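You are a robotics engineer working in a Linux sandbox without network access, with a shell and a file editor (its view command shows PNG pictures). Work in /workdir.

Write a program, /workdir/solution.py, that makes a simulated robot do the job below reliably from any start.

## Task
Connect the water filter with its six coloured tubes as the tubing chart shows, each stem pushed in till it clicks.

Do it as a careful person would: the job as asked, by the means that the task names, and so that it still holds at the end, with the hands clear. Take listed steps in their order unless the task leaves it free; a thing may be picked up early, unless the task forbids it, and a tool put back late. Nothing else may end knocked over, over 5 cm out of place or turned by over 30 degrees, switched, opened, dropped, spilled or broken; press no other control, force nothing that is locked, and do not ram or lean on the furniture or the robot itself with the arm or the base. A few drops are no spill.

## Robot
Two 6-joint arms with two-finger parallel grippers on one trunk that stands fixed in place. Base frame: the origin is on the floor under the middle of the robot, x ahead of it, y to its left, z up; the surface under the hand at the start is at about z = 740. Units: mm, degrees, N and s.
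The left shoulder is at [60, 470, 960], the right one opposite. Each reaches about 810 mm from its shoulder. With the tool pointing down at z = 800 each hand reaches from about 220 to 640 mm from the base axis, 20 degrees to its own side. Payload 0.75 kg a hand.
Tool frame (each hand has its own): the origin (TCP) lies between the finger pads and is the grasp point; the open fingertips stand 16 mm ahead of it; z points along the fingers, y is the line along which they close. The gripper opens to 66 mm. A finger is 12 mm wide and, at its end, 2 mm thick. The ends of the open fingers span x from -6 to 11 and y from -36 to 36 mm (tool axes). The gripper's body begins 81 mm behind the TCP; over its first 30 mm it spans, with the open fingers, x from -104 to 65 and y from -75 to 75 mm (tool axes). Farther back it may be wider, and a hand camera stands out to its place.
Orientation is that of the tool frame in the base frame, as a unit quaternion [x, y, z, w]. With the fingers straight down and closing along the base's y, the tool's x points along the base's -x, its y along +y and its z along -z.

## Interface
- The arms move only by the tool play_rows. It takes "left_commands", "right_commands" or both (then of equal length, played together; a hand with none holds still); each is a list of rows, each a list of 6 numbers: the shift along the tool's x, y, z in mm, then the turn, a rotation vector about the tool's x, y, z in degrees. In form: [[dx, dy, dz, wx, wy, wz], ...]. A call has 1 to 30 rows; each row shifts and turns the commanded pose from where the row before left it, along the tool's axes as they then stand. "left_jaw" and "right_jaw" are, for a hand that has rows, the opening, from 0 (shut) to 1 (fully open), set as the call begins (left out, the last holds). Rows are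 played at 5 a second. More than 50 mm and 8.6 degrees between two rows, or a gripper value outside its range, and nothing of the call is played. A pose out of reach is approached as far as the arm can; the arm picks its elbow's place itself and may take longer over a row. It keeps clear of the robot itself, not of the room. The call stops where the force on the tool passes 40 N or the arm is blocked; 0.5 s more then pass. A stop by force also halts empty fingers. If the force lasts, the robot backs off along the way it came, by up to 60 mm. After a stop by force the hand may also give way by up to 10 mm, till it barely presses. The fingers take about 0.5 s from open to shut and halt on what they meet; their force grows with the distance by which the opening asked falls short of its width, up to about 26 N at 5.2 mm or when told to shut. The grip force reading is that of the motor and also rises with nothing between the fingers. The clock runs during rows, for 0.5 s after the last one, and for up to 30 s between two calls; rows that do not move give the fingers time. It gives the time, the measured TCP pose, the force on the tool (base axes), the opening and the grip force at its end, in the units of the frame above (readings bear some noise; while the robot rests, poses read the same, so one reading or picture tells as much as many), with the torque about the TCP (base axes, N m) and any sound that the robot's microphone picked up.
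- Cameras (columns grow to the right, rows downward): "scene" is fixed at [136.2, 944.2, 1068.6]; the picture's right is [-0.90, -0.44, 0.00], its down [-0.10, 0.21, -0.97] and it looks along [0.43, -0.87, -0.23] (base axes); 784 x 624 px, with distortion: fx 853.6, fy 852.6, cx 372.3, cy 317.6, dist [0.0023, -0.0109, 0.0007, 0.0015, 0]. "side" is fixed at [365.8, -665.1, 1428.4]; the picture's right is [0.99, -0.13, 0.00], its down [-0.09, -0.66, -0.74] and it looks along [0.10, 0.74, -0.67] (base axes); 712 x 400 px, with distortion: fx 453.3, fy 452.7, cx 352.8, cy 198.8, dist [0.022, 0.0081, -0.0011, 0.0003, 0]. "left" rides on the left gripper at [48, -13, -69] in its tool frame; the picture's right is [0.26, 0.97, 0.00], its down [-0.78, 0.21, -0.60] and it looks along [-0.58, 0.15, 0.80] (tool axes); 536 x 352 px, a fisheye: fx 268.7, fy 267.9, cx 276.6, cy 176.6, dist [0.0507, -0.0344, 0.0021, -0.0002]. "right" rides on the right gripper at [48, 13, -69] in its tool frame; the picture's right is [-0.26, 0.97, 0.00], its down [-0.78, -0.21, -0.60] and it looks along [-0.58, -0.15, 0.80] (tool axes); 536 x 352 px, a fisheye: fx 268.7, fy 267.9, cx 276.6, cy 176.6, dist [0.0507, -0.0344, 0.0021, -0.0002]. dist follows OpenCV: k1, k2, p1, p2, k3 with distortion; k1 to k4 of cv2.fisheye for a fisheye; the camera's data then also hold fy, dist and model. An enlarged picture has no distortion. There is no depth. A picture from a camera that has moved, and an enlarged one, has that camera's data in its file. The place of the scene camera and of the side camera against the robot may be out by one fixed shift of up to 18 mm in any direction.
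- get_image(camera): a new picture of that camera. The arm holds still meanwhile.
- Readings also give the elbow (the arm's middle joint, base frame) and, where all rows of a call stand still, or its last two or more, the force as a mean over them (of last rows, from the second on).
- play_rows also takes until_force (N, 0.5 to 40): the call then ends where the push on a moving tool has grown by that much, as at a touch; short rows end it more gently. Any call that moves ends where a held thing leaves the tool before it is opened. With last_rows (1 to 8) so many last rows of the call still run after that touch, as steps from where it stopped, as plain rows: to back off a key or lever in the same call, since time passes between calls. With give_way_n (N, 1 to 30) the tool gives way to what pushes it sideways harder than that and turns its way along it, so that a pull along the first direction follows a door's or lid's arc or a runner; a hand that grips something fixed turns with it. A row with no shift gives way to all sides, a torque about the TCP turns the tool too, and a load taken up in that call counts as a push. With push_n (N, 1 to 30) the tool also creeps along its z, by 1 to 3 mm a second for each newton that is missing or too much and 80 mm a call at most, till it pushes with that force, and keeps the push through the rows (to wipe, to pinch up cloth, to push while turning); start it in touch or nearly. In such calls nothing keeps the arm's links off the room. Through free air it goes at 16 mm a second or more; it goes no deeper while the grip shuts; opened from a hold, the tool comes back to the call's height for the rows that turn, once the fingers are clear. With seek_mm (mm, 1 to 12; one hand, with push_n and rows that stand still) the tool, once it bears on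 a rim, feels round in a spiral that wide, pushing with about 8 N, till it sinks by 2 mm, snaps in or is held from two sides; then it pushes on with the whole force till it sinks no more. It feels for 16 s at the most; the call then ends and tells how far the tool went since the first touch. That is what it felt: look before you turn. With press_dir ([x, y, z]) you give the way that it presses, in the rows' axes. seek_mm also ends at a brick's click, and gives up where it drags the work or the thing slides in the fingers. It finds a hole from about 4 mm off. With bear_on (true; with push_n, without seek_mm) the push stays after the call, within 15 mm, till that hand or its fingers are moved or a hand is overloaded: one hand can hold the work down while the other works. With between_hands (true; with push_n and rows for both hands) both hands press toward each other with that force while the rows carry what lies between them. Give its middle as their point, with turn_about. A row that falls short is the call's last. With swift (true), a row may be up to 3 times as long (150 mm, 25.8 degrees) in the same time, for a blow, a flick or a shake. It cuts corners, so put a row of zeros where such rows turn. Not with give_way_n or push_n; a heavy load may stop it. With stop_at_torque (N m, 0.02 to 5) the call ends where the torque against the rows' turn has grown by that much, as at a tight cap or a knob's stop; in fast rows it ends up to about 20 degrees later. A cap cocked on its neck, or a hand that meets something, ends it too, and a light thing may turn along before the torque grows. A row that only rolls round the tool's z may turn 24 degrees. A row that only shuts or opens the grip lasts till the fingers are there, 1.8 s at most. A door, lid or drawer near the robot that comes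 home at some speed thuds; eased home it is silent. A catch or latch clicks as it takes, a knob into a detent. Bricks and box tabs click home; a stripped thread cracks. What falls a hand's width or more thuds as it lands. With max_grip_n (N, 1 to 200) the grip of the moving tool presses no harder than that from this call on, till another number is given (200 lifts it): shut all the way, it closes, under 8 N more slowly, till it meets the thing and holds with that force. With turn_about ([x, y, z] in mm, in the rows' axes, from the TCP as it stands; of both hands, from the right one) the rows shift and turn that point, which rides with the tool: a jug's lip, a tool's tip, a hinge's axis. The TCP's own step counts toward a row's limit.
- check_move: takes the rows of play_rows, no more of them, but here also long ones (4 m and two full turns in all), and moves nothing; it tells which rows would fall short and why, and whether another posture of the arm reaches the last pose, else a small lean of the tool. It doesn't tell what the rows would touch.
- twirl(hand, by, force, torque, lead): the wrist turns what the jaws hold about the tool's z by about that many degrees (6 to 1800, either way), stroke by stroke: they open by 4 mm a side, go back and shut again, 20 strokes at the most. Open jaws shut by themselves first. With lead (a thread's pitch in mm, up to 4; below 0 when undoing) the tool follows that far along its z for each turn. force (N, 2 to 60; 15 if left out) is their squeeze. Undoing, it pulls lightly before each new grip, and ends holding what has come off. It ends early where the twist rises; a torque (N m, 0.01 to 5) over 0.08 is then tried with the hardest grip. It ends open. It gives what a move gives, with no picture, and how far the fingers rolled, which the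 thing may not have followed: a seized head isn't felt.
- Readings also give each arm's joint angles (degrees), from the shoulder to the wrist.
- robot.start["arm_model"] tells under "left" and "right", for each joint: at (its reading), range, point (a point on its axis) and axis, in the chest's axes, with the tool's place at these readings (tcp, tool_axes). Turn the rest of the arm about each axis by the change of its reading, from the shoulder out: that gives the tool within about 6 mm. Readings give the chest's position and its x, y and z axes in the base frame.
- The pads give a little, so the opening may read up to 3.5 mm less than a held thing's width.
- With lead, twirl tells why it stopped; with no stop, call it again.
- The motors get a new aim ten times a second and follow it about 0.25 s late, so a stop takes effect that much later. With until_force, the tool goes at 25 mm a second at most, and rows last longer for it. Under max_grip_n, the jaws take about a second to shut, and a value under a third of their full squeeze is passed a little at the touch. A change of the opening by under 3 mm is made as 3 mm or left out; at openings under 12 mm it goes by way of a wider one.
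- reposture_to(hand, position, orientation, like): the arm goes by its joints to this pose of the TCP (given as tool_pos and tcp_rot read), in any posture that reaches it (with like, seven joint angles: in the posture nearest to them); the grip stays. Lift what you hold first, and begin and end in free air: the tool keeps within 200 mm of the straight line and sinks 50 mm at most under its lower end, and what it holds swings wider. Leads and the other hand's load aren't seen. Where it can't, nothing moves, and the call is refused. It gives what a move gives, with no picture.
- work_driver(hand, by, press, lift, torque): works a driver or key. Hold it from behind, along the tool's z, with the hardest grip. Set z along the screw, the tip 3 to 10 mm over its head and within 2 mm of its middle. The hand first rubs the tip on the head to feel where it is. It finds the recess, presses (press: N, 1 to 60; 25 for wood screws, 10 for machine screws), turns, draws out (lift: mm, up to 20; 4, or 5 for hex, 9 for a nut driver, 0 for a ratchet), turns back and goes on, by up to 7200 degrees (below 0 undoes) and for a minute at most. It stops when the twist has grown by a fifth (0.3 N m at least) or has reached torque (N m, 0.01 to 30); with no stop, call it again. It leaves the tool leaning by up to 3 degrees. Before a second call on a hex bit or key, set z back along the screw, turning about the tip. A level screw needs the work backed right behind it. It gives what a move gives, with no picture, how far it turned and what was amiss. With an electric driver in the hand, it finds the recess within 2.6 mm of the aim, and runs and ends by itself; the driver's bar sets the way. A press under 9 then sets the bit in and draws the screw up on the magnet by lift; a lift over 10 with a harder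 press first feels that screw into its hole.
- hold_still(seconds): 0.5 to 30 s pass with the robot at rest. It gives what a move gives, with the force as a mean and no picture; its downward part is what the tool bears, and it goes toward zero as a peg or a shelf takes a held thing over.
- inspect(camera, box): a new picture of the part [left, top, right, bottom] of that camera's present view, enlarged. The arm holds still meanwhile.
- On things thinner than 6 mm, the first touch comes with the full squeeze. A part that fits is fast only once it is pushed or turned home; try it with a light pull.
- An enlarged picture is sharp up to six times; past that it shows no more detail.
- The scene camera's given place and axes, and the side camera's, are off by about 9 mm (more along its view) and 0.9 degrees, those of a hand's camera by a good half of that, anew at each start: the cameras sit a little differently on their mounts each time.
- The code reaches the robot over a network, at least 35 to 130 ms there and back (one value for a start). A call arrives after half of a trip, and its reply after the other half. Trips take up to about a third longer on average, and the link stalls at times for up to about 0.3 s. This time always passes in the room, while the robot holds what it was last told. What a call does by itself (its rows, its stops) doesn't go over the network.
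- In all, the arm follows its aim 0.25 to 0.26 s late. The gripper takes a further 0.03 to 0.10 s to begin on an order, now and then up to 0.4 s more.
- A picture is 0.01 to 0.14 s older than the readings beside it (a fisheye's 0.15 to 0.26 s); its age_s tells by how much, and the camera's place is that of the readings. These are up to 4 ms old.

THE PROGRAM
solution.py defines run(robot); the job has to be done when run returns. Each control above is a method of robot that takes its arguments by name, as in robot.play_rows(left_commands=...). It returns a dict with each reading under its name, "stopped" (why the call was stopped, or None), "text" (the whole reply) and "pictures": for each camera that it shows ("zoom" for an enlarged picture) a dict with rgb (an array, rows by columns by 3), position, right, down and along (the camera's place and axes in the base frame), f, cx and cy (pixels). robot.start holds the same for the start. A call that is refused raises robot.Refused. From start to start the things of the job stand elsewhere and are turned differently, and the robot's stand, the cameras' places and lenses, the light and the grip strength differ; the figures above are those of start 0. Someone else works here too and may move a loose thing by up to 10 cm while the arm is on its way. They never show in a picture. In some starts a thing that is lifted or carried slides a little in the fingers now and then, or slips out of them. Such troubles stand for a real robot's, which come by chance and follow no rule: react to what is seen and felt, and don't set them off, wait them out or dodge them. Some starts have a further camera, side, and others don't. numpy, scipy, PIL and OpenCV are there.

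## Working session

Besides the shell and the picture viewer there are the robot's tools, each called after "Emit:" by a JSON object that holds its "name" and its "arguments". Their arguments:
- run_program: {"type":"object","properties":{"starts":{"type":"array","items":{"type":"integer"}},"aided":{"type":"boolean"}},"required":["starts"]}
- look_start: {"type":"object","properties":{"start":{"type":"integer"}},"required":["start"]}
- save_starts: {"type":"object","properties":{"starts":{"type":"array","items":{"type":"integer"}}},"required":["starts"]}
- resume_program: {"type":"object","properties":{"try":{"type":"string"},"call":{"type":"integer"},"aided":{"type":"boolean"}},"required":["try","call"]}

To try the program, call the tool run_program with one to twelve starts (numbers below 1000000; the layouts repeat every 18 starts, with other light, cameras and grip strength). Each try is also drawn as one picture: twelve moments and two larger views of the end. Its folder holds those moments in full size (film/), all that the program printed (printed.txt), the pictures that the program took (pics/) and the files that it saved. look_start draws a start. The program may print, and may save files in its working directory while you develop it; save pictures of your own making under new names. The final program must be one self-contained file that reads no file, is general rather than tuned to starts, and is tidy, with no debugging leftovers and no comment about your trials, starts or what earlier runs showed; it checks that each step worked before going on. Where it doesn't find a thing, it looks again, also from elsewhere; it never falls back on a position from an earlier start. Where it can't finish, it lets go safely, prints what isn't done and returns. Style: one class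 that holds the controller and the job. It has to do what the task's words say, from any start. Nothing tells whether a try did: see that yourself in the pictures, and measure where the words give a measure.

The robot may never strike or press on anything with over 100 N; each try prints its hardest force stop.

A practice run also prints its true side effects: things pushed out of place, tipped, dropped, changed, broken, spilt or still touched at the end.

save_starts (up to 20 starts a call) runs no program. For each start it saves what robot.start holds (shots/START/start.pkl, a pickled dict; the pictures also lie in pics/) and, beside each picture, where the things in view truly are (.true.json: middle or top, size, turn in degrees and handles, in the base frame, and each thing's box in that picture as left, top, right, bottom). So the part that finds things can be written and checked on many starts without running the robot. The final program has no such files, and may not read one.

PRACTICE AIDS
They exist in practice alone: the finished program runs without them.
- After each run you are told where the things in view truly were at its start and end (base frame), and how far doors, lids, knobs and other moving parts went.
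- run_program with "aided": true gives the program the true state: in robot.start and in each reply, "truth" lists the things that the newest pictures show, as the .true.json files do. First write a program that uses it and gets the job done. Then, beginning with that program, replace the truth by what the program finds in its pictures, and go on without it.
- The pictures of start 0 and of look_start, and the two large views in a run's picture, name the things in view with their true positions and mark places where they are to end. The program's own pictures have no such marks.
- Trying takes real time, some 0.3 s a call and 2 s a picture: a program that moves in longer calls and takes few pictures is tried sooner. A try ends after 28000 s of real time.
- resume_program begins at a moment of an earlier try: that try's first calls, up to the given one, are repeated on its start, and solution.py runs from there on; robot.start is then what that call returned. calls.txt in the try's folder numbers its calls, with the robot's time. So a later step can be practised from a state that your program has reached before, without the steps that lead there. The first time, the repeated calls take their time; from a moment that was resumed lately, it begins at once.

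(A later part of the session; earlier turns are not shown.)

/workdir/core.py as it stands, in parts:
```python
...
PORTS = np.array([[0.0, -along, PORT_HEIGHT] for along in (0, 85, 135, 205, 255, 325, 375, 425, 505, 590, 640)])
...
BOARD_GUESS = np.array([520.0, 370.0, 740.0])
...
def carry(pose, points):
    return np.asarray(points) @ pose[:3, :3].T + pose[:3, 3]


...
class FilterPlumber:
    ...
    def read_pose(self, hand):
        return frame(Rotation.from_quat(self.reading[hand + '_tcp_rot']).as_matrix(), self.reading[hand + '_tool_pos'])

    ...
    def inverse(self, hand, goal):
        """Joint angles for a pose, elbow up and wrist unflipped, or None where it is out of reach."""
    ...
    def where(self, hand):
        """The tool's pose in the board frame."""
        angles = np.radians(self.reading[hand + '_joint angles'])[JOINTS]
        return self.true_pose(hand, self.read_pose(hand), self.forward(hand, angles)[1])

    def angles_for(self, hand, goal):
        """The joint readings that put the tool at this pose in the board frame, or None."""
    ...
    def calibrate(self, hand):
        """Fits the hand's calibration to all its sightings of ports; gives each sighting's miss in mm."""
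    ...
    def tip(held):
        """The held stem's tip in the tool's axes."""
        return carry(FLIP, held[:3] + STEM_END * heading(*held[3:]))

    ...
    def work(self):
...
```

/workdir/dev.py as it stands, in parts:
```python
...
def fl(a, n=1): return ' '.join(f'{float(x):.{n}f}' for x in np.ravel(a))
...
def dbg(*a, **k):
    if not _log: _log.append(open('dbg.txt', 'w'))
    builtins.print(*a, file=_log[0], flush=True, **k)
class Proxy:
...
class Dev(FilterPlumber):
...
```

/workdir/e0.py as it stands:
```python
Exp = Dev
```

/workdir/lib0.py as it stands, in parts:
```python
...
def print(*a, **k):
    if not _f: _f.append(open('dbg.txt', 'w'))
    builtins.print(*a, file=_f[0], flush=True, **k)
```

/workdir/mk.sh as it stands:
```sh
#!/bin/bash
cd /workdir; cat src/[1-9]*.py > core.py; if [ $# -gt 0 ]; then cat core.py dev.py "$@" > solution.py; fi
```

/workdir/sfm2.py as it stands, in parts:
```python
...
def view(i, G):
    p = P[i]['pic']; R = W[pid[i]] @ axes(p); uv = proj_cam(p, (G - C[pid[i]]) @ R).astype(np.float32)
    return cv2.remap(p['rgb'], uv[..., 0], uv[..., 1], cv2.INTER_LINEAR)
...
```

```bash
cd /workdir; cat src/6plan.py
```

```text
    # ---------------------------------------------------------------- planning

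    def strain(self, hand, pose, longest=580):
        """What it costs the arm to take a pose: nothing unless it is nearly stretched or its wrist nearly straight."""
        wrist = pose[:3, 3] - 200 * pose[:3, 2] - self.base_origin(hand) - self.arm[hand]['point'][1]
        stretch = np.linalg.norm(wrist)
        if stretch > longest:
            return np.inf
        outward, bend = wrist / stretch, np.arccos(stretch / ARM_LENGTH)
        forearm = outward * np.cos(bend) - unit([0, 0, 1] - outward[2] * outward) * np.sin(bend)
        return 0.15 * max(0, stretch - longest + 45) + 0.06 * max(0, 30 - np.degrees(np.arccos(forearm @ pose[:3, 2]))) ** 2

    def fixtures(self, y, with_board=True):
        """Points on the seated plugs and on the front of the board around y."""
        rims = np.array([(x, 8 * np.cos(a), 8 * np.sin(a)) for x in range(-26, 0, 5) for a in np.linspace(0, np.pi, 5)])
        points = [PORTS[port] + rims for port in self.seated if abs(PORTS[port, 1] - y) < 100]
        if with_board:
            points += [[(x, y + aside, z) for aside in range(-120, 120, 4) if PORTS[-1, 1] - 160 < y + aside < 45
                        for x, z in ((-10, 4), (-2, 25), (-2, 50), (-2, 73), (15, 75), (40, 75), (70, 100))]]
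        return np.vstack([np.zeros((0, 3))] + [np.reshape(part, (-1, 3)) for part in points])

    @staticmethod
    def crowding(pose, opening, tubes, fixtures):
        """What it costs to bring the fingers to a pose: for tubes caught or touched, and for fixtures touched."""
        x, y, z = carry(np.linalg.inv(pose), np.vstack([tubes, fixtures])).T
        length, aside = 20 - z, abs(y) - opening / 2
        flare = np.clip(length - 3, 0, 62)
        touched = (length > 0) & (x > -6 - 0.36 * flare) & (x < 6 + 0.3 * flare) & (aside < 2.5 + 0.33 * flare)
        touched |= (length > 95) & (abs(y) < 78) & (x > np.where(length > 105, -106, -30)) & (x < 66)
        loose = np.arange(len(x)) < len(tubes)
        caught, trodden, brushed = (min(1, (touched & loose & kind).sum() / 12) for kind in (aside < 1, length < 15, True))
        return 40 * caught + 10 * trodden + 4 * brushed + 100 * (touched & ~loose).any()

    @staticmethod
    def grasp_pose(thing, grip, back=0.0):
        """The tool's pose round a plug or a piece of tube, no lower than the table allows, drawn back by some mm."""
        rotation = attitude(np.degrees(thing[3]), grip.lean + np.degrees(thing[4]), grip.roll)
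        middle = thing[:3] + grip.shift * heading(*thing[3:])
        sunk = max(0, abs(rotation[2]) @ [5, grip.opening / 2 + 2, 5] - middle[2] - 0.5)
        return frame(rotation, middle - rotation @ (GRIP_POINT + [0, 0, back + sunk]))

    def clutter(self, colour, thing):
        """The points of all tubes around a plug or a piece of tube, without its own."""
        points = []
        for other, cloud in self.tubes.items():
            along, aside, above = ((cloud - thing[:3]) @ turn([0, 0, thing[3]])).T
            own = (other == colour) & (abs(along) < 45) & (abs(aside) < 12) & (abs(above) < 25)
            stem = (other == 'white') & (abs(along - 20) < 14) & (abs(aside) < 8) & (abs(above) < 15)
            points.append(cloud[~own & ~stem & (np.hypot(along, aside) < 90)])
        return np.vstack(points)

    def best_grip(self, hand, colour, thing, for_push):
        """The cheapest way for a hand to grasp a plug so that it can be pushed home, or else a piece of tube."""
        tubes, fixtures, grips = self.clutter(colour, thing), self.fixtures(thing[1]), []
        shifts = (-5, -2.5, 0, 3) if for_push else (0,)
        for lean, roll, shift, opening in product((3, 8, 13, 18, 23), range(-30, 31, 10), shifts, (20, 26)):
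            grip = Grip(0, hand, lean, roll, shift, opening)
            pose = self.grasp_pose(thing, grip)
            cost = self.strain(hand, pose)
            if cost < np.inf:
                shallow = (carry(np.linalg.inv(pose), thing[:3]) - GRIP_POINT)[2]
                cost += self.crowding(pose, opening, tubes, fixtures) + 0.1 * abs(roll) + (opening < 25)
                if for_push:
                    room = STEM_END - shift + 30 * np.tan(np.radians(lean)) - FINGER_ROOM
                    cost += 0.2 * abs(lean - 17) + 0.3 * abs(shift + 2.5) + 2 * max(0, 3 - room) + 1.2 * max(0, shallow) ** 2
                else:
                    cost += 0.2 * abs(lean - 8) + 3 * max(0, shallow - 2)
                grips.append(grip._replace(cost=cost))
        feasible = (grip for grip in sorted(grips)[:60] if self.angles_for(hand, self.grasp_pose(thing, grip)) is not None)
        return next(feasible, Grip(np.inf, hand, 0, 0, 0, 0))

    def best_push(self, hand, colour, port, lean):
        """The cheapest roll with which a hand can push a plug into this port, as (cost, roll)."""
        plug, pushes = np.r_[PORTS[port] - [BODY_END + 2, 0, 0], 0, 0], []
        tubes = np.vstack([cloud for other, cloud in self.tubes.items() if other != colour])
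        tubes = tubes[(abs(tubes - plug[:3]) < 80).all(1)]
        for roll in range(-45, 46, 5):
            poses = [self.grasp_pose(plug, Grip(0, hand, lean, roll, shift, 14)) for shift in (0, -20, -40)]
            crowding = max(self.crowding(pose, 18, tubes, self.fixtures(plug[1], False)) for pose in poses)
            pushes.append((self.strain(hand, poses[0], 568) + 0.5 * crowding + 0.15 * abs(roll), roll))
        return min(pushes)

    def best_place(self, colour, plug, port, grip, pose):
        """Where a hand that holds a tube at pose should lay its plug, as (cost, the hand's pose there)."""
        others = [cloud for other, cloud in self.tubes.items() if other != colour] + [self.fixtures(plug[1], False)]
        tree = cKDTree(np.vstack(others + [[[1e3, 0, 0]]])[:, :2])
        pushers = [hand for hand in HANDS if self.best_push(hand, colour, port, 17)[0] < np.inf]
        anchors = [PORTS[other] for other in CHART[colour] if other in self.seated] + [TANK] * (colour == 'yellow')
        best = np.inf, None
        for x, y, twist in product(range(-230, -50, 15), plug[1] + np.arange(-330, 331, 15), {0, -np.clip(plug[3], -1.2, 1.2)}):
            place, yaw = np.array([x, y, BODY_RADIUS]), plug[3] + twist
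            way = np.linalg.norm(place - plug[:3])
            cost = 0.02 * (way + abs(y - PORTS[port, 1])) + 20 * (way < 35) + 3 * abs(twist) + 15 * max(0, abs(yaw) - 0.9)
            if cost > best[0] or x < self.base_origin(grip.hand)[0] + 310 or any(np.linalg.norm(place - a) > 260 for a in anchors):
                continue
            free = tree.query(place[:2] + np.outer([-14, -4, 6, 22], heading(yaw, 0.0)[:2]))[0]
            cost += 0.5 * np.maximum(0, [20, 24, 22, 8] - free).sum()
            if cost > best[0]:
                continue
            goal = frame(position=place) @ frame(turn([0, 0, twist])) @ frame(position=-plug[:3]) @ pose
            cost += self.strain(grip.hand, goal) + min(
                (self.strain(hand, self.grasp_pose(np.r_[place, yaw, 0], Grip(0, hand, 15, roll, 0, 20)), 572)
                 for hand in pushers for roll in (-10, 0, 10)), default=np.inf)
            if cost < best[0]:
                best = cost, goal
        return best

    def tube_behind(self, colour, plug):
        """Poses of short pieces of a tube, following it back from its plug."""
        cloud, place, ahead, pieces = self.tubes[colour], plug[:3] - 16 * heading(*plug[3:]), heading(plug[3], 0.0), []
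        for _ in range(8):
            near = cloud[np.linalg.norm((cloud - place + 14 * ahead) * [1, 1, 0.4], axis=1) < 7]
            if len(near) > 5:
                ahead = unit(unit((place - near.mean(0)) * [1, 1, 0]) + 0.5 * ahead)
                place = near.mean(0)
                pieces.append(np.r_[place, np.arctan2(ahead[1], ahead[0]), 0])
            else:
                place = place - 14 * ahead
        return pieces

    @staticmethod
    def port_of(colour, plug):
        """The port of its tube in which a plug sticks, or None."""
        tip = plug[:3] + STEM_END * heading(*plug[3:])
        return next((port for port in CHART[colour] if tip[0] > 2 and (abs(plug[:3] - PORTS[port])[1:] < [6, 10]).all()), None)

    def pair_up(self, colour, plugs):
        """Gives the plugs that aren't home their ports, as (cost, plug, port); reopens a port whose plug has come out."""
        stuck = {self.port_of(colour, plug): plug for _, plug in plugs[::-1]}
        loose = [(belief, plug) for belief, plug in plugs if self.port_of(colour, plug) is None]
        for port in self.seated & set(CHART[colour]):
            spare = sum(belief > 0.5 for belief, _ in loose) > len(set(CHART[colour]) - self.seated - set(stuck))
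            if stuck[port][0] < 10.5 - STEM_END if port in stuck else spare and not self.leads_into(colour, port):
                self.seated.remove(port)
        pairs = [(-30, stuck[port], port) for port in CHART[colour] if port in stuck and port not in self.seated]
        ports = [port for port in CHART[colour] if port not in stuck and port not in self.seated]
        loose = sorted((plug for _, plug in loose[:len(ports)]), key=lambda plug: -plug[1])
        if len(loose) < len(ports):
            return pairs + [(25, plug, max(ports, key=lambda port: abs(PORTS[port, 1] - plug[1]))) for plug in loose]
        if len(ports) < 2:
            return pairs + [(-20, plug, port) for plug, port in zip(loose, ports)]
        # A plug that overtakes the tube's other end would twist the tube into a loop.
        overtakes = loose[1][1] - PORTS[ports[0], 1], PORTS[ports[1], 1] - loose[0][1]
        return [(np.clip(0.5 * (far + 45), 0, 60), plug, port) for far, plug, port in zip(overtakes, loose, ports)]

    def choose(self, views):
        """The cheapest next step as (cost, action, arguments), or None where no plug is found that needs one."""
        best = np.inf, None, ()
        for colour in CHART:
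            for urge, plug, port in self.pair_up(colour, self.find_plugs(views, colour)):
                base = PATIENCE[colour] + urge
                for hand in HANDS:
                    cost = base + 15 * self.setbacks['connect', port]
                    if cost < best[0]:
                        grip = self.best_grip(hand, colour, plug, True)
                        cost += grip.cost + self.best_push(hand, colour, port, grip.lean)[0]
                        best = min(best, (cost, self.connect, (colour, plug, port, grip)), key=lambda step: step[0])
                cost = base + 25 + 15 * self.setbacks['shift', port]
                if cost < best[0] and self.port_of(colour, plug) is None:
                    holds = [(self.best_grip(hand, colour, piece, False), k, piece)
                             for k, piece in enumerate(self.tube_behind(colour, plug)) for hand in HANDS]
                    for grip, k, piece in sorted(holds, key=lambda hold: hold[0].cost + 1.5 * hold[1])[:3]:
                        if cost + grip.cost < best[0]:
                            price, goal = self.best_place(colour, plug, port, grip, self.grasp_pose(piece, grip))
                            step = cost + grip.cost + 1.5 * k + price, self.shift, (colour, piece, port, grip, goal)
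                            best = min(best, step, key=lambda step: step[0])
        return best if best[1] else None
```

```bash
cd /workdir; cat src/7act.py src/9run.py; cat dev.py; cat e0.py; cat off.py
```

```text
    # ---------------------------------------------------------------- taking and laying down

    def descend(self, thing, grip, backs):
        return all(self.go(grip.hand, self.grasp_pose(thing, grip, back), step=12, least=1) for back in backs)

    def take(self, colour, plug, grip):
        """Looks closely at a plug and grasps it; gives its pose in the grip, or None."""
        hand, views = grip.hand, []
        self.use(hand)
        if not self.go(hand, self.grasp_pose(plug, grip, 140), opening=grip.opening):
            return None
        for back, spread in ((70, [4, 4, 2, 0.12, 0.05]), (30, [2, 2, 1.5, 0.05, 0.05])):
            if not self.descend(plug, grip, [back]):
                return None
            views.append(self.look(hand, carry(np.linalg.inv(self.where(hand)), plug[:3]), 170))
            plug, fit = self.fit_plug(views, [self.camera(view) for view in views], colour, plug, np.array(spread))
            plug[2] = max(plug[2], BODY_RADIUS)
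            if fit < (0.33 if self.port_of(colour, plug) is None else 0.2):
                return None
        if not self.descend(plug, grip, (18, 12, 6, 0)) or not 11 < self.grip(hand) < 23:
            return None
        grasp = np.linalg.inv(self.where(hand) @ FLIP)
        return np.r_[carry(grasp, plug[:3]) * [1, 0, 1], 0, np.arcsin((grasp[:3, :3] @ heading(*plug[3:]))[2])]

    def lift(self, hand):
        """Draws what is held back from under anything over its front, and raises it above the other tubes."""
        pose = frame(position=[0, 0, 8] + 18 * unit(self.where(hand)[:3, 0] * [1, 1, 0])) @ self.where(hand)
        grip = carry(pose, GRIP_POINT)
        return (self.go(hand, pose, step=10) and
                self.go(hand, frame(position=(min(0, -60 - grip[0]), 0, max(0, CARRY_HEIGHT - grip[2]))) @ pose, step=15))

    def lay_down(self, hand, goal):
        return self.go(hand, frame(position=(0, 0, 70)) @ goal, step=15) and self.go(hand, frame(position=(0, 0, 2)) @ goal, step=12)

    def let_go(self, hand):
        """Opens the fingers without pulling, and draws the hand back and up."""
        self.play(hand, self.holding_aim(hand))
        self.play(hand, self.aim[hand], max(24, self.reading[hand + '_gripper_width'] + 6), rest=3, max_grip_n=200)
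        self.go(hand, self.where(hand) @ frame(position=(0, 0, -45)), step=10)
        self.play(hand, frame(position=(-20, 0, max(10, 170 - self.where(hand)[2, 3]))) @ self.aim[hand])
        self.repose(hand, self.aim[hand])

    def shift(self, colour, piece, port, grip, goal):
        """Takes a tube behind its plug and moves it to where the plug can be grasped."""
        hand = grip.hand
        self.use(hand)
        self.setbacks['shift', port] += 1
        self.setbacks['connect', port] //= 2
        if (self.go(hand, self.grasp_pose(piece, grip, 140), opening=grip.opening)
                and self.descend(piece, grip, (60, 20, 10, 0)) and self.grip(hand, 12) > 3):
            if np.linalg.norm(goal[:3, 3] - self.where(hand)[:3, 3]) < 100:
                self.go(hand, frame(position=(0, 0, 6)) @ goal, step=10)
            elif self.lift(hand):
                self.lay_down(hand, goal)
        self.let_go(hand)

    # ---------------------------------------------------------------- plugging in

    def see_held(self, hand, colour, held, spread):
        """The held plug's pose in the grip (None if it isn't held properly), and the picture that shows it."""
        view = self.look(hand, carry(FLIP, held[:3] + 10 * heading(*held[3:])), 130)
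        held, fit = self.fit_plug([view], [FLIP @ self.mount[hand]], colour, held, np.array(spread), held=True)
        return (held if fit > 0.2 and 11 < self.reading[hand + '_gripper_width'] < 16.5 else None), view

    @staticmethod
    def tip(held):
        """The held stem's tip in the tool's axes."""
        return carry(FLIP, held[:3] + STEM_END * heading(*held[3:]))

    def depth(self, hand, held):
        """How far the held stem's tip is beyond the face of the ports."""
        return carry(self.where(hand), self.tip(held))[0]

    def see_hole(self, view, port):
        rings = self.find_rings(view, PORTS[port], (4, 4), 0.2)
        return rings[0][1] if rings and rings[0][0] > 0.3 else None

    def enter(self, hand, colour, held, port):
        """Brings the held stem into the port's mouth, aiming anew after each miss; gives its pose in the grip, or None."""
        roll, early = self.best_push(hand, colour, port, -np.degrees(held[4]))[1], 0.0

        def bring(place, **options):
            return self.go(hand, frame(rotation, place - rotation @ self.tip(held)), **options)

        for attempt, aim in enumerate(AIMS):
            rotation = attitude(0, -np.degrees(held[4]), roll)
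            if attempt == 0 and not bring(PORTS[port] + [-50, 0, CARRY_HEIGHT - PORT_HEIGHT], step=15):
                return None
            if not (bring(PORTS[port] + [-38, 0, 3], step=10) and bring(PORTS[port] + [-30, 0, 0], least=1)):
                return None
            held, view = self.see_held(hand, colour, held, [1, 0.3, 1, 0.02, 0.06])
            if attempt == 0:
                self.sight_ports(view, 8, [port])
            hole = self.see_hole(view, port)
            if held is None or hole is None or not -3 < -np.degrees(held[4]) < 35:
                return None
            rotation = attitude(0, -np.degrees(held[4]), roll)
            for gap in (23, 16, 10, 4, -1, -5):
                if not bring(hole + [-gap, aim[0], aim[1] + 0.6 * early], least=1, push=np.zeros(3) if gap < 0 else None):
                    return None
                self.trace(hand, held, hole, gap)
                if gap == 16 and attempt == 0:
                    nearer = self.see_hole(self.look(hand, self.tip(held), 130), port)
                    hole = hole if nearer is None else nearer
            depth = self.depth(hand, held)
            if depth > 3.2 - early:
                return held
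            # A stem that meets the face early is farther from the camera, and so lower, than it looked.
            early = np.clip(0.6 - depth, 0, 1.5)
            if not self.go(hand, frame(position=(-12, 0, 0)) @ self.where(hand)) or depth < -4 and attempt:
                return None
        return None

    def push_home(self, hand, held):
        """Pushes along the port's axis, ever more firmly, till the stem clicks or turns out to be hindered."""
        start, trim, self.clicked = self.where(hand), np.zeros(3), False
        line = place = carry(start, GRIP_POINT)
        for force in PUSHES:
            self.go(hand, frame(position=[place[0] - line[0] + 2, 0, 0] + trim) @ start,
                    push=np.array([force, 0, 0]), step=50, least=1, rest=2)
            place = carry(self.where(hand), GRIP_POINT)
            self.trace(hand, held, None, force, place - line)
            if self.clicked or force >= 12 and not 8.5 < self.depth(hand, held) < 20:
                return self.clicked
            trim = np.clip(trim + 0.5 * (line - place) * [0, 1, 1], -3, 3)
        return False

    def connect(self, colour, plug, port, grip):
        """Takes a plug to its port and pushes it home; lays it down again where it can't be got in."""
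        hand = grip.hand
        held = gripped = self.take(colour, plug, grip)
        if held is not None and self.port_of(colour, plug) is None:
            held = self.see_held(hand, colour, held, [2, 0.4, 1.5, 0.02, 0.1])[0] if self.lift(hand) else None
            held = None if held is None else self.enter(hand, colour, held, port)
        if held is not None and self.push_home(hand, held):
            self.seated.add(port)
        else:
            self.setbacks['connect', port] += 1
        if held is None and gripped is not None and self.reading[hand + '_gripper_width'] > 5 and self.lift(hand):
            place = carry(self.where(hand), GRIP_POINT)
            yaw = np.arctan2(*-self.where(hand)[1::-1, 0])
            plug = np.r_[place, yaw, 0]
            goal = self.best_place(colour, plug, port, grip, self.grasp_pose(plug, grip._replace(roll=np.clip(grip.roll, -10, 10))))[1]
            if goal is not None:
                self.lay_down(hand, goal)
        self.let_go(hand)

    # ---------------------------------------------------------------- the job

    def work(self):
        for hand in HANDS:
            self.park(hand)
        if all(self.get_bearings(hand) for hand in HANDS):
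            for _ in range(MOST_STEPS):
                step = self.choose(self.survey([-105]))
                if step is None and len(self.seated) < len(PORTS):
                    step = self.choose(self.survey([-70, -200]))
                if step is None:
                    break
                step[1](*step[2])
        self.park(self.active)
        for colour, ports in CHART.items():
            for port in set(ports) - self.seated:
                print(f'Not done: the {colour} tube is not home in port {port}.')

def run(robot):
    FilterPlumber(robot).work()

# ======== development harness ========
import pickle, builtins, time, traceback, sys
def fl(a, n=1): return ' '.join(f'{float(x):.{n}f}' for x in np.ravel(a))
np.set_printoptions(precision=2, suppress=True, linewidth=220)
_log = []
def dbg(*a, **k):
    if not _log: _log.append(open('dbg.txt', 'w'))
    builtins.print(*a, file=_log[0], flush=True, **k)
class Proxy:
    def __init__(s, robot):
        s.robot = robot; s.start = robot.start; s.Refused = robot.Refused; s.n = 0; s.calls = []; s.truth = robot.start.get('truth')
    def __getattr__(s, name):
        f = getattr(s.robot, name)
        def g(**k):
            r = f(**k); s.n += 1
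            if r.get('truth'): s.truth = r['truth']
            s.calls.append((name, k, {a: b for a, b in r.items() if a != 'pictures'}))
            return r
        return g
class Dev(FilterPlumber):
    def __init__(s, robot):
        s.views = []; s.moves = []
        super().__init__(robot)
    def look(s, hand, *a):
        v = super().look(hand, *a); v['n'] = s.robot.n; v['tag'] = sys._getframe(1).f_code.co_name; v['truth'] = s.robot.truth; v['i'] = len(s.views)
        v['cal'] = s.calibration[hand].copy(); v['mount'] = s.mount[hand].copy(); v['wood'] = s.wood.get(hand)
        s.views.append({k: x for k, x in v.items() if k in ('f','cx','cy','hand','read','opening','jacobian','n','tag','truth','i','cal','mount','wood')})
        return v
    def fit_plug(s, views, cameras, colour, start, spread, held=False):
        p, f = super().fit_plug(views, cameras, colour, start, spread, held)
        s.views[views[-1]['i']].setdefault('fits', []).append(dict(camera=cameras[-1], colour=colour, start=start, spread=spread, held=held, plug=p, fit=f))
        if views[-1]['tag'] != 'scan' or f > .45: dbg(f"  v{views[-1]['i']} {'held' if held else views[-1]['tag']} {colour} {fl(p[:3])} {fl(np.degrees(p[3:]))} fit {f:.2f}" + (f' tip {fl(s.tip(p))} w {views[-1]["opening"]}' if held else ''))
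        return p, f
    def see_hole(s, view, port, reach):
        r = super().see_hole(view, port, reach); s.views[view['i']]['hole'] = r
        dbg('    hole', None if r is None else fl(r - PORTS[port])); s.hole = PORTS[port] if r is None else r
        return r
    def find_fingers(s, h, v):
        m = s.mount[h][:3, 3].copy(); q = super().find_fingers(h, v); dbg('fingers', h, f'{q:.2f}', fl(s.mount[h][:3, 3] - m)); return q
    def get_bearings(s, h):
        r = super().get_bearings(h)
        if r:
            m = s.calibrate(h); c = s.calibration[h]; dbg('cal', h, len(m), f'{np.median(m):.2f} {m.max():.2f}', fl(c[:3] + BOARD_GUESS), '|', fl(np.degrees(c[3:10])), '|', fl(c[10:13]), fl(np.degrees(c[13:])))
        return r
    def plan(s, plug, port):
        r = super().plan(plug, port); dbg(' plan', port, r and (fl(r[0]), r[1], fl(r[2:]))); return r
    def take(s, h, colour, plug, *a):
        dbg('TAKE', h, colour, fl(plug[:3]), fl(a), 'call', s.robot.n); return super().take(h, colour, plug, *a)
    def insert(s, h, colour, held, port, roll):
        dbg('INSERT', h, colour, port, 'call', s.robot.n); s.hole = PORTS[port]; r = super().insert(h, colour, held, port, roll); dbg('RESULT', colour, port, r, 'call', s.robot.n); return r
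    def trace(s, h, held, hole, gap, off=None):
        t = s.tip_at(h, held) - s.hole
        if off is not None: dbg(f'      push {gap:.0f} tip {fl(t)} grip {fl(off)} lag {fl(s.lag(h)[0])} F {fl(s.reading.get(h + "_mean force", s.reading[h + "_force"]), 0)}', 'CLICK' * s.clicked)
        elif gap < 5: dbg(f'     gap {gap} tip {fl(t)} F {fl(s.reading[h + "_force"], 0)}')
    def play(s, h, goal, *a, **k):
        q0 = s.inverse(h, s.read_pose(h)); c0 = s.inverse(h, s.aim[h]); r = super().play(h, goal, *a, **k); who = sys._getframe(1).f_code.co_name
        s.moves.append((h, who, q0, c0, s.inverse(h, s.read_pose(h)), s.inverse(h, goal), r, s.robot.n, s.reading[h + '_force'], s.reading[h + '_gripper_width']))
        if not r: dbg('   STOP', s.robot.n, s.reading['stopped'])
        return r
    def lag(s, h):
        a = s.inverse(h, s.read_pose(h)); b = s.inverse(h, s.aim[h])
        return np.degrees(a - b), np.degrees(a)
    def save(s):
        st = dict(s.robot.start); st['pictures'] = {k: {a: b for a, b in p.items() if a != 'rgb'} for k, p in st['pictures'].items()}
        pickle.dump(dict(start=st, views=s.views, calls=s.robot.calls, moves=s.moves), open('D.pkl', 'wb'))
def run(robot):
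    d = Exp(Proxy(robot))
    try: d.work()
    except Exception: dbg(traceback.format_exc()); builtins.print('EXC', traceback.format_exc()[-300:])
    d.save(); builtins.print('seated', len(d.seated), 'missing', sorted(set(range(11)) - set(d.seated)))
Exp = Dev
import pickle, glob, os, time, numpy as np, cv2, types
from core import *
from mont import mont
np.set_printoptions(precision=2, suppress=True, linewidth=220)
class Views:
    def __init__(s, run):
        s.D = pickle.load(open(run + '/D.pkl', 'rb')); s.files = [f for f in sorted(glob.glob(run + '/pics/*zoom*.png'), key=lambda f: int(os.path.basename(f).split('_')[0])) if not os.path.basename(f).startswith('000')]
        s.meta = s.D['views']
    def __len__(s): return len(s.meta)
    def __getitem__(s, i):
        v = dict(s.meta[i]); v['rgb'] = cv2.imread(s.files[i])[..., ::-1].copy(); v['log'] = np.log(v['rgb'].astype(np.float32) + 8); v['light'] = v['log'].mean(2); v['i'] = i; v.setdefault('shade', 0.0 if v['tag'] == 'station' else .45)
        s.j.mount[v['hand']] = v['mount']; v['open'] = s.j.beside_fingers(v)
        return v
    def where(s, **k): return [i for i, m in enumerate(s.meta) if all(m.get(a) == b for a, b in k.items())]
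def load(run, cls=FilterPlumber):
    V = Views(run); V.j = cls(types.SimpleNamespace(start=V.D['start'])); return V.j, V
def dots(im, uv, c=(0, 255, 0), r=1):
    for p in np.reshape(uv, (-1, 2)):
        if np.isfinite(p).all() and abs(p).max() < 5000: cv2.circle(im, (int(round(p[0] * 8)), int(round(p[1] * 8))), int(r * 8), c, -1, cv2.LINE_AA, 3)
    return im
def bgr(v): return v['rgb'][..., ::-1].copy()
def fl(a, n=2): return ' '.join(f'{float(x):.{n}f}' for x in np.ravel(a))

PEN = dict(red=(0, 0, 255), green=(0, 170, 0), blue=(255, 60, 0), yellow=(0, 200, 230), black=(0, 0, 0), white=(255, 255, 255))
def setup(j, V, idx):
    views = [V[i] for i in idx]
    for v in views:
        h = v['hand']; j.calibration[h] = v['cal']
        w = [m['wood'] for m in V.meta if m['hand'] == h and m['wood'] is not None]
        if w: j.wood[h] = w[0]
        else: j.learn_wood([v])
    return views
def plan_view(clouds, plugs, k=1.6, seated=()):
    im = np.full((int(470 * k), int(950 * k), 3), 150, np.uint8)
    top = lambda p: np.stack([(170 - p[..., 1]) * k, (10 - p[..., 0]) * k + 110 * k], -1); side = lambda p: np.stack([(170 - p[..., 1]) * k, (105 - p[..., 2]) * k], -1)
    for i, p in enumerate(PORTS): cv2.putText(im, str(i), tuple(top(p).astype(int).tolist()), 0, .5, (0, 255, 0) if i in seated else (60, 60, 60), 2)
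    for c, P in clouds.items(): dots(im, top(P), PEN[c], 1); dots(im, side(P), PEN[c], .6)
    for c, L in plugs.items():
        for f, p in L:
            a, b = top(p[:3] - 12 * heading(*p[3:])).astype(int).tolist(), top(p[:3] + 28 * heading(*p[3:])).astype(int).tolist()
            cv2.arrowedLine(im, a, b, (255, 0, 255), 1, cv2.LINE_AA); cv2.putText(im, f'{f:.2f}/{p[2]:.0f}', (a[0] + 10, a[1] + 10), 0, .45, (255, 255, 0), 1)
    return im
```

```bash
cd /workdir; cat brief.sh show.py t19.py mont.py; python3 - <<'E'
import re
s=open('dev.py').read()
a=s.index('class Dev(')
s=s[:a]+'''class Dev(FilterPlumber):
    def __init__(s, robot):
        s.views = []; s.moves = []; s.steps = []; s.hole = PORTS[0]; s.found = {}
        super().__init__(robot)
    def look(s, hand, *a, **k):
        v = super().look(hand, *a, **k); v['n'] = s.robot.n; v['tag'] = sys._getframe(1).f_code.co_name; v['truth'] = s.robot.truth; v['i'] = len(s.views)
        v['cal'] = s.calibration[hand].copy(); v['mount'] = s.mount[hand].copy(); v['wood'] = s.wood.get(hand)
        s.views.append({k: x for k, x in v.items() if k in ('f','cx','cy','hand','read','opening','jacobian','n','tag','truth','i','cal','mount','wood','shade')})
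        return v
    def fit_plug(s, views, cameras, colour, start, spread, held=False):
        p, f = super().fit_plug(views, cameras, colour, start, spread, held)
        s.views[views[-1]['i']].setdefault('fits', []).append(dict(camera=cameras[-1], colour=colour, start=start, spread=spread, held=held, plug=p.copy(), fit=f))
        if views[-1]['tag'] != 'survey': dbg(f"  v{views[-1]['i']} {'held' if held else views[-1]['tag']} {colour} {fl(p[:3])} {fl(np.degrees(p[3:]))} fit {f:.2f}" + (f' tip {fl(s.tip(p))} w {views[-1]["opening"]}' if held else ''))
        return p, f
    def see_hole(s, view, port):
        r = super().see_hole(view, port); s.views[view['i']]['hole'] = r
        dbg('    hole', None if r is None else fl(r - PORTS[port])); s.hole = PORTS[port] if r is None else r
        return r
    def find_fingers(s, h, v):
        m = s.mount[h][:3, 3].copy(); q = super().find_fingers(h, v); dbg('fingers', h, f'{q:.2f}', fl(s.mount[h][:3, 3] - m)); return q
    def get_bearings(s, h):
        r = super().get_bearings(h)
        if r:
            m = s.calibrate(h); c = s.calibration[h]; dbg('cal', h, len(m), f'{np.median(m):.2f} {m.max():.2f}', fl(c[:3] + BOARD_GUESS), '|', fl(np.degrees(c[3:10])), '|', fl(c[10:13]), fl(np.degrees(c[13:])))
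        return r
    def find_plugs(s, views, colour):
        r = super().find_plugs(views, colour); s.found[colour] = r; return r
    def choose(s, views):
        before = set(s.seated); t = time.process_time(); r = super().choose(views)
        s.steps.append(dict(views=[v['i'] for v in views], seated=before, setbacks=Counter(s.setbacks), plugs=dict(s.found), tubes={c: p.astype(np.float16) for c, p in s.tubes.items()}, n=s.robot.n,
                            step=r and (r[0], r[1].__name__, [tuple(a) if isinstance(a, Grip) else a for a in r[2]])))
        dbg(f'STEP {len(s.steps) - 1} views {views[0]["i"]}-{views[-1]["i"]} call {s.robot.n} t {s.reading["t"]:.0f} cpu {time.process_time() - t:.0f} seated {sorted(s.seated)}' + (f' REOPENED {before - s.seated}' if before - s.seated else ''))
        if r:
            g = r[2][3]; dbg(f'{r[1].__name__.upper()} {r[2][0]} port {r[2][2]} cost {r[0]:.0f} at {fl(r[2][1][:3], 0)} {fl(np.degrees(r[2][1][3:]), 0)} grip {g.cost:.0f} {g.hand} {fl(g[2:], 0)}' + (f' -> {fl(r[2][4][:3, 3], 0)}' if len(r[2]) > 4 else ''))
        return r
    def connect(s, colour, plug, port, *a):
        s.hole = PORTS[port]; r = super().connect(colour, plug, port, *a); dbg('RESULT', colour, port, port in s.seated, 'call', s.robot.n); return r
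    def grip(s, h, *a):
        w = super().grip(h, *a); dbg('  grip', w, 'call', s.robot.n); return w
    def trace(s, h, held, hole, gap, off=None):
        t = carry(s.where(h), s.tip(held)) - s.hole
        if off is not None: dbg(f'      push {gap:.0f} tip {fl(t)} grip {fl(off)} F {fl(s.reading.get(h + "_mean force", s.reading[h + "_force"]), 0)}', 'CLICK' * s.clicked)
        elif gap < 0: dbg(f'     gap {gap} tip {fl(t)} F {fl(s.reading[h + "_force"], 0)}')
    def go(s, h, goal, *a, **k):
        if s.angles_for(h, goal) is None: dbg('   UNREACHABLE', sys._getframe(1).f_code.co_name, h, fl(goal[:3, 3], 0))
        return super().go(h, goal, *a, **k)
    def play(s, h, goal, *a, **k):
        q0 = s.inverse(h, s.read_pose(h)); c0 = s.inverse(h, s.aim[h]); r = super().play(h, goal, *a, **k); who = sys._getframe(1).f_code.co_name
        s.moves.append((h, who, q0, c0, s.inverse(h, s.read_pose(h)), s.inverse(h, goal), r, s.robot.n, s.reading[h + '_force'], s.reading[h + '_gripper_width']))
        if not r: dbg('   STOP', s.robot.n, s.reading['stopped'])
        if 'thud' in s.reading['text']: dbg('   THUD', s.robot.n)
        return r
    def save(s):
        st = dict(s.robot.start); st['pictures'] = {k: {a: b for a, b in p.items() if a != 'rgb'} for k, p in st['pictures'].items()}
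        pickle.dump(dict(start=st, views=s.views, calls=s.robot.calls, moves=s.moves, steps=s.steps), open('D.pkl', 'wb'))
def run(robot):
    d = Exp(Proxy(robot))
    try: d.work()
    except Exception: dbg(traceback.format_exc()); builtins.print('EXC', traceback.format_exc()[-300:])
    d.save(); builtins.print('seated', len(d.seated), 'steps', len(d.steps))
'''
open('dev.py','w').write(s)
E
./mk.sh e0.py; python3 -c "import solution"
```

```text
#!/bin/bash
grep -v "^  v.*\(scan\|take\)\|hole\|gap 4\|plan" $1/dbg.txt | sed 's/ lag.* F/ F/; s/: the force on.*//; s/ grip .* F/ F/' | cut -c1-170 | awk '/ held /{h=$0; next} /gap -1/{print h} /push [1235] /&&!/CLICK/{next} {print}'
# show.py run cols width view...
from off import *
import sys
run, cols, w = sys.argv[1], int(sys.argv[2]), int(sys.argv[3]); j, V = load(run if '/' in run else glob.glob('runs/' + run + '*')[0]); ims = []
for a in sys.argv[4:]:
    v = V[int(a)]; im = bgr(v); h = v['hand']; j.calibration[h] = v['cal']; j.mount[h] = v['mount']
    for f in v.get('fits', []):
        cam = f['camera']; dots(im, project(v, carry(np.linalg.inv(cam), np.concatenate(j.plug_outline(f['plug'][None], cam[:3, 3], 0), 1))), (255, 0, 255) if f['fit'] > .45 or f['held'] else (255, 255, 0), 1)
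    if v.get('hole') is not None:
        t = np.linspace(0, 6.28, 40)
        for r in (8.5, 4): dots(im, j.pixels(v, v['hole'] + r * np.c_[0 * t, np.cos(t), np.sin(t)]))
    cv2.putText(im, f"{a} {v['tag']} " + ' '.join(f"{f['fit']:.2f}" for f in v.get('fits', [])[:5]), (5, 20), 0, .6, (0, 255, 255), 2); ims.append(im)
mont(ims, cols=cols, w=w)
from off import *
import sys
ims=[]
for a in sys.argv[1:]:
    r,k=a.split(':'); j,V=load('runs/022_start'+r); s=V.where(tag='station'); views=setup(j,V,s[6*int(k):6*int(k)+6])
    t=time.time(); j.tubes=C={c:j.trace_tube(views,c) for c in CHART}; t1=time.time(); P={c:j.find_plugs(views,c) for c in CHART}; t2=time.time()
    j.find_plugs=lambda v,c:P[c]; 
    if k=='0': j.seated={10}; P['yellow']=[]
    st=j.choose(views); print(a,'time',fl([t1-t,t2-t1,time.time()-t2],1), fl(st[0]), st[1].__name__, st[2][0], fl(st[2][1]), st[2][2:4], [fl(g[:3,3]) for g in st[2][4:]])
    ims.append(plan_view(C,P,1.1))
mont(ims,cols=2,w=800)
import sys,cv2,numpy as np,os
def mont(files,out='/workdir/v/m.png',cols=3,w=536,h=None):
    ims=[]
    for f in files:
        im=cv2.imread(f) if isinstance(f,str) else f
        s=w/im.shape[1]; im=cv2.resize(im,None,fx=s,fy=s,interpolation=cv2.INTER_AREA if s<1 else cv2.INTER_CUBIC)
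        if isinstance(f,str): cv2.putText(im,os.path.basename(f)[:-4],(5,15),0,0.5,(0,255,255),1)
        ims.append(im)
    rows=[]
    for i in range(0,len(ims),cols):
        r=ims[i:i+cols]; H=max(a.shape[0] for a in r)
        row=np.zeros((H,w*cols,3),np.uint8)
        for j,a in enumerate(r): row[:a.shape[0],j*w:j*w+min(w,a.shape[1])]=a[:,:w]
        rows.append(row)
    cv2.imwrite(out,np.vstack(rows))
if __name__=='__main__':
    mont(sys.argv[3:],cols=int(sys.argv[1]),w=int(sys.argv[2]))
```

Emit:
{"name": "run_program", "arguments": {"starts": [0,1], "aided": true}}

```text
start 0: the program ran to its end; ended at 1268 s after 838 calls; force stops 3, the hardest at 40 N; side effects: none; picture: runs/024_start0/film.png
truly, at the start (base frame, mm): red tube middle [316.0, 342.0, 746.0]; red stem plug middle [403.0, 299.0, 748.0], turned -134.0 degrees; red stem plug middle [390.0, 277.0, 748.0], turned -114.0 degrees; white tube middle [353.0, 393.0, 744.0]; white stem plug middle [422.0, 472.0, 747.0], turned -61.0 degrees; white stem plug middle [457.0, 405.0, 747.0], turned -64.0 degrees; green tube middle [376.0, 125.0, 744.0]; green stem plug middle [475.0, 94.0, 747.0], turned -127.0 degrees; green stem plug middle [434.0, 39.0, 747.0], turned -127.0 degrees; blue tube middle [318.0, 249.0, 744.0]; blue stem plug middle [436.0, 248.0, 747.0], turned -107.0 degrees; blue stem plug middle [416.0, 183.0, 747.0], turned -107.0 degrees; black tube middle [372.0, -50.0, 744.0]; black stem plug middle [467.0, -9.0, 747.0], turned -86.0 degrees; black stem plug middle [472.0, -77.0, 747.0], turned -86.0 degrees; yellow tube middle [370.0, -295.0, 752.0]
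truly, at the end (base frame, mm): red tube middle [291.0, 281.0, 747.0]; red stem plug middle [386.0, 282.0, 753.0], turned 105.0 degrees; red stem plug middle [379.0, 256.0, 749.0], turned 60.0 degrees; white tube middle [409.0, 252.0, 761.0]; white stem plug middle [517.0, 285.0, 785.0], turned -90.0 degrees; white stem plug middle [487.0, 171.0, 748.0], turned -116.0 degrees; green tube middle [422.0, 127.0, 762.0]; green stem plug middle [517.0, 165.0, 785.0], turned -90.0 degrees; green stem plug middle [517.0, 95.0, 785.0], turned -89.0 degrees; blue tube middle [415.0, -60.0, 768.0]; blue stem plug middle [517.0, 45.0, 785.0], turned -89.0 degrees; blue stem plug middle [517.0, -169.0, 785.0], turned -91.0 degrees; black tube middle [420.0, -46.0, 768.0]; black stem plug middle [517.0, -5.0, 785.0], turned -89.0 degrees; black stem plug middle [516.0, -85.0, 785.0], turned -90.0 degrees; yellow tube middle [419.0, -264.0, 766.0]
Not done: the white tube is not home in port 3.
Not done: the red tube is not home in port 0.
Not done: the red tube is not home in port 1.
seated 8 steps 18

start 1: the program ran to its end; ended at 1246 s after 852 calls; force stops 39, the hardest at 44 N; side effects: none; picture: runs/024_start1/film.png
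truly, at the start (base frame, mm): red tube middle [429.0, 263.0, 744.0]; red stem plug middle [529.0, 289.0, 747.0], turned -94.0 degrees; red stem plug middle [524.0, 221.0, 747.0], turned -94.0 degrees; white tube middle [420.0, 362.0, 744.0]; white stem plug middle [513.0, 408.0, 747.0], turned -84.0 degrees; white stem plug middle [521.0, 340.0, 747.0], turned -83.0 degrees; green tube middle [396.0, 56.0, 744.0]; green stem plug middle [499.0, 45.0, 747.0], turned -116.0 degrees; green stem plug middle [469.0, -19.0, 747.0], turned -117.0 degrees; blue tube middle [386.0, 85.0, 748.0]; blue stem plug middle [447.0, 184.0, 747.0], turned -50.0 degrees; blue stem plug middle [487.0, 145.0, 748.0], turned -43.0 degrees; black tube middle [328.0, -101.0, 744.0]; black stem plug middle [432.0, -109.0, 747.0], turned -113.0 degrees; black stem plug middle [405.0, -171.0, 747.0], turned -113.0 degrees; yellow tube middle [416.0, -357.0, 752.0]
truly, at the end (base frame, mm): red tube middle [429.0, 263.0, 744.0]; red stem plug middle [529.0, 289.0, 747.0], turned -94.0 degrees; red stem plug middle [524.0, 221.0, 747.0], turned -94.0 degrees; white tube middle [420.0, 362.0, 744.0]; white stem plug middle [513.0, 408.0, 747.0], turned -84.0 degrees; white stem plug middle [521.0, 340.0, 747.0], turned -83.0 degrees; green tube middle [460.0, 77.0, 756.0]; green stem plug middle [566.0, 115.0, 785.0], turned -90.0 degrees; green stem plug middle [537.0, -9.0, 748.0], turned -118.0 degrees; blue tube middle [463.0, -113.0, 772.0]; blue stem plug middle [565.0, -5.0, 785.0], turned -89.0 degrees; blue stem plug middle [567.0, -219.0, 785.0], turned -91.0 degrees; black tube middle [471.0, -93.0, 768.0]; black stem plug middle [567.0, -55.0, 785.0], turned -90.0 degrees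; black stem plug middle [567.0, -135.0, 785.0], turned -91.0 degrees; yellow tube middle [469.0, -315.0, 766.0]
Not done: the yellow tube is not home in port 10.
Not done: the blue tube is not home in port 6.
Not done: the black tube is not home in port 8.
Not done: the green tube is not home in port 5.
Not done: the white tube is not home in port 2.
Not done: the white tube is not home in port 3.
Not done: the red tube is not home in port 0.
Not done: the red tube is not home in port 1.
seated 3 steps 18
```

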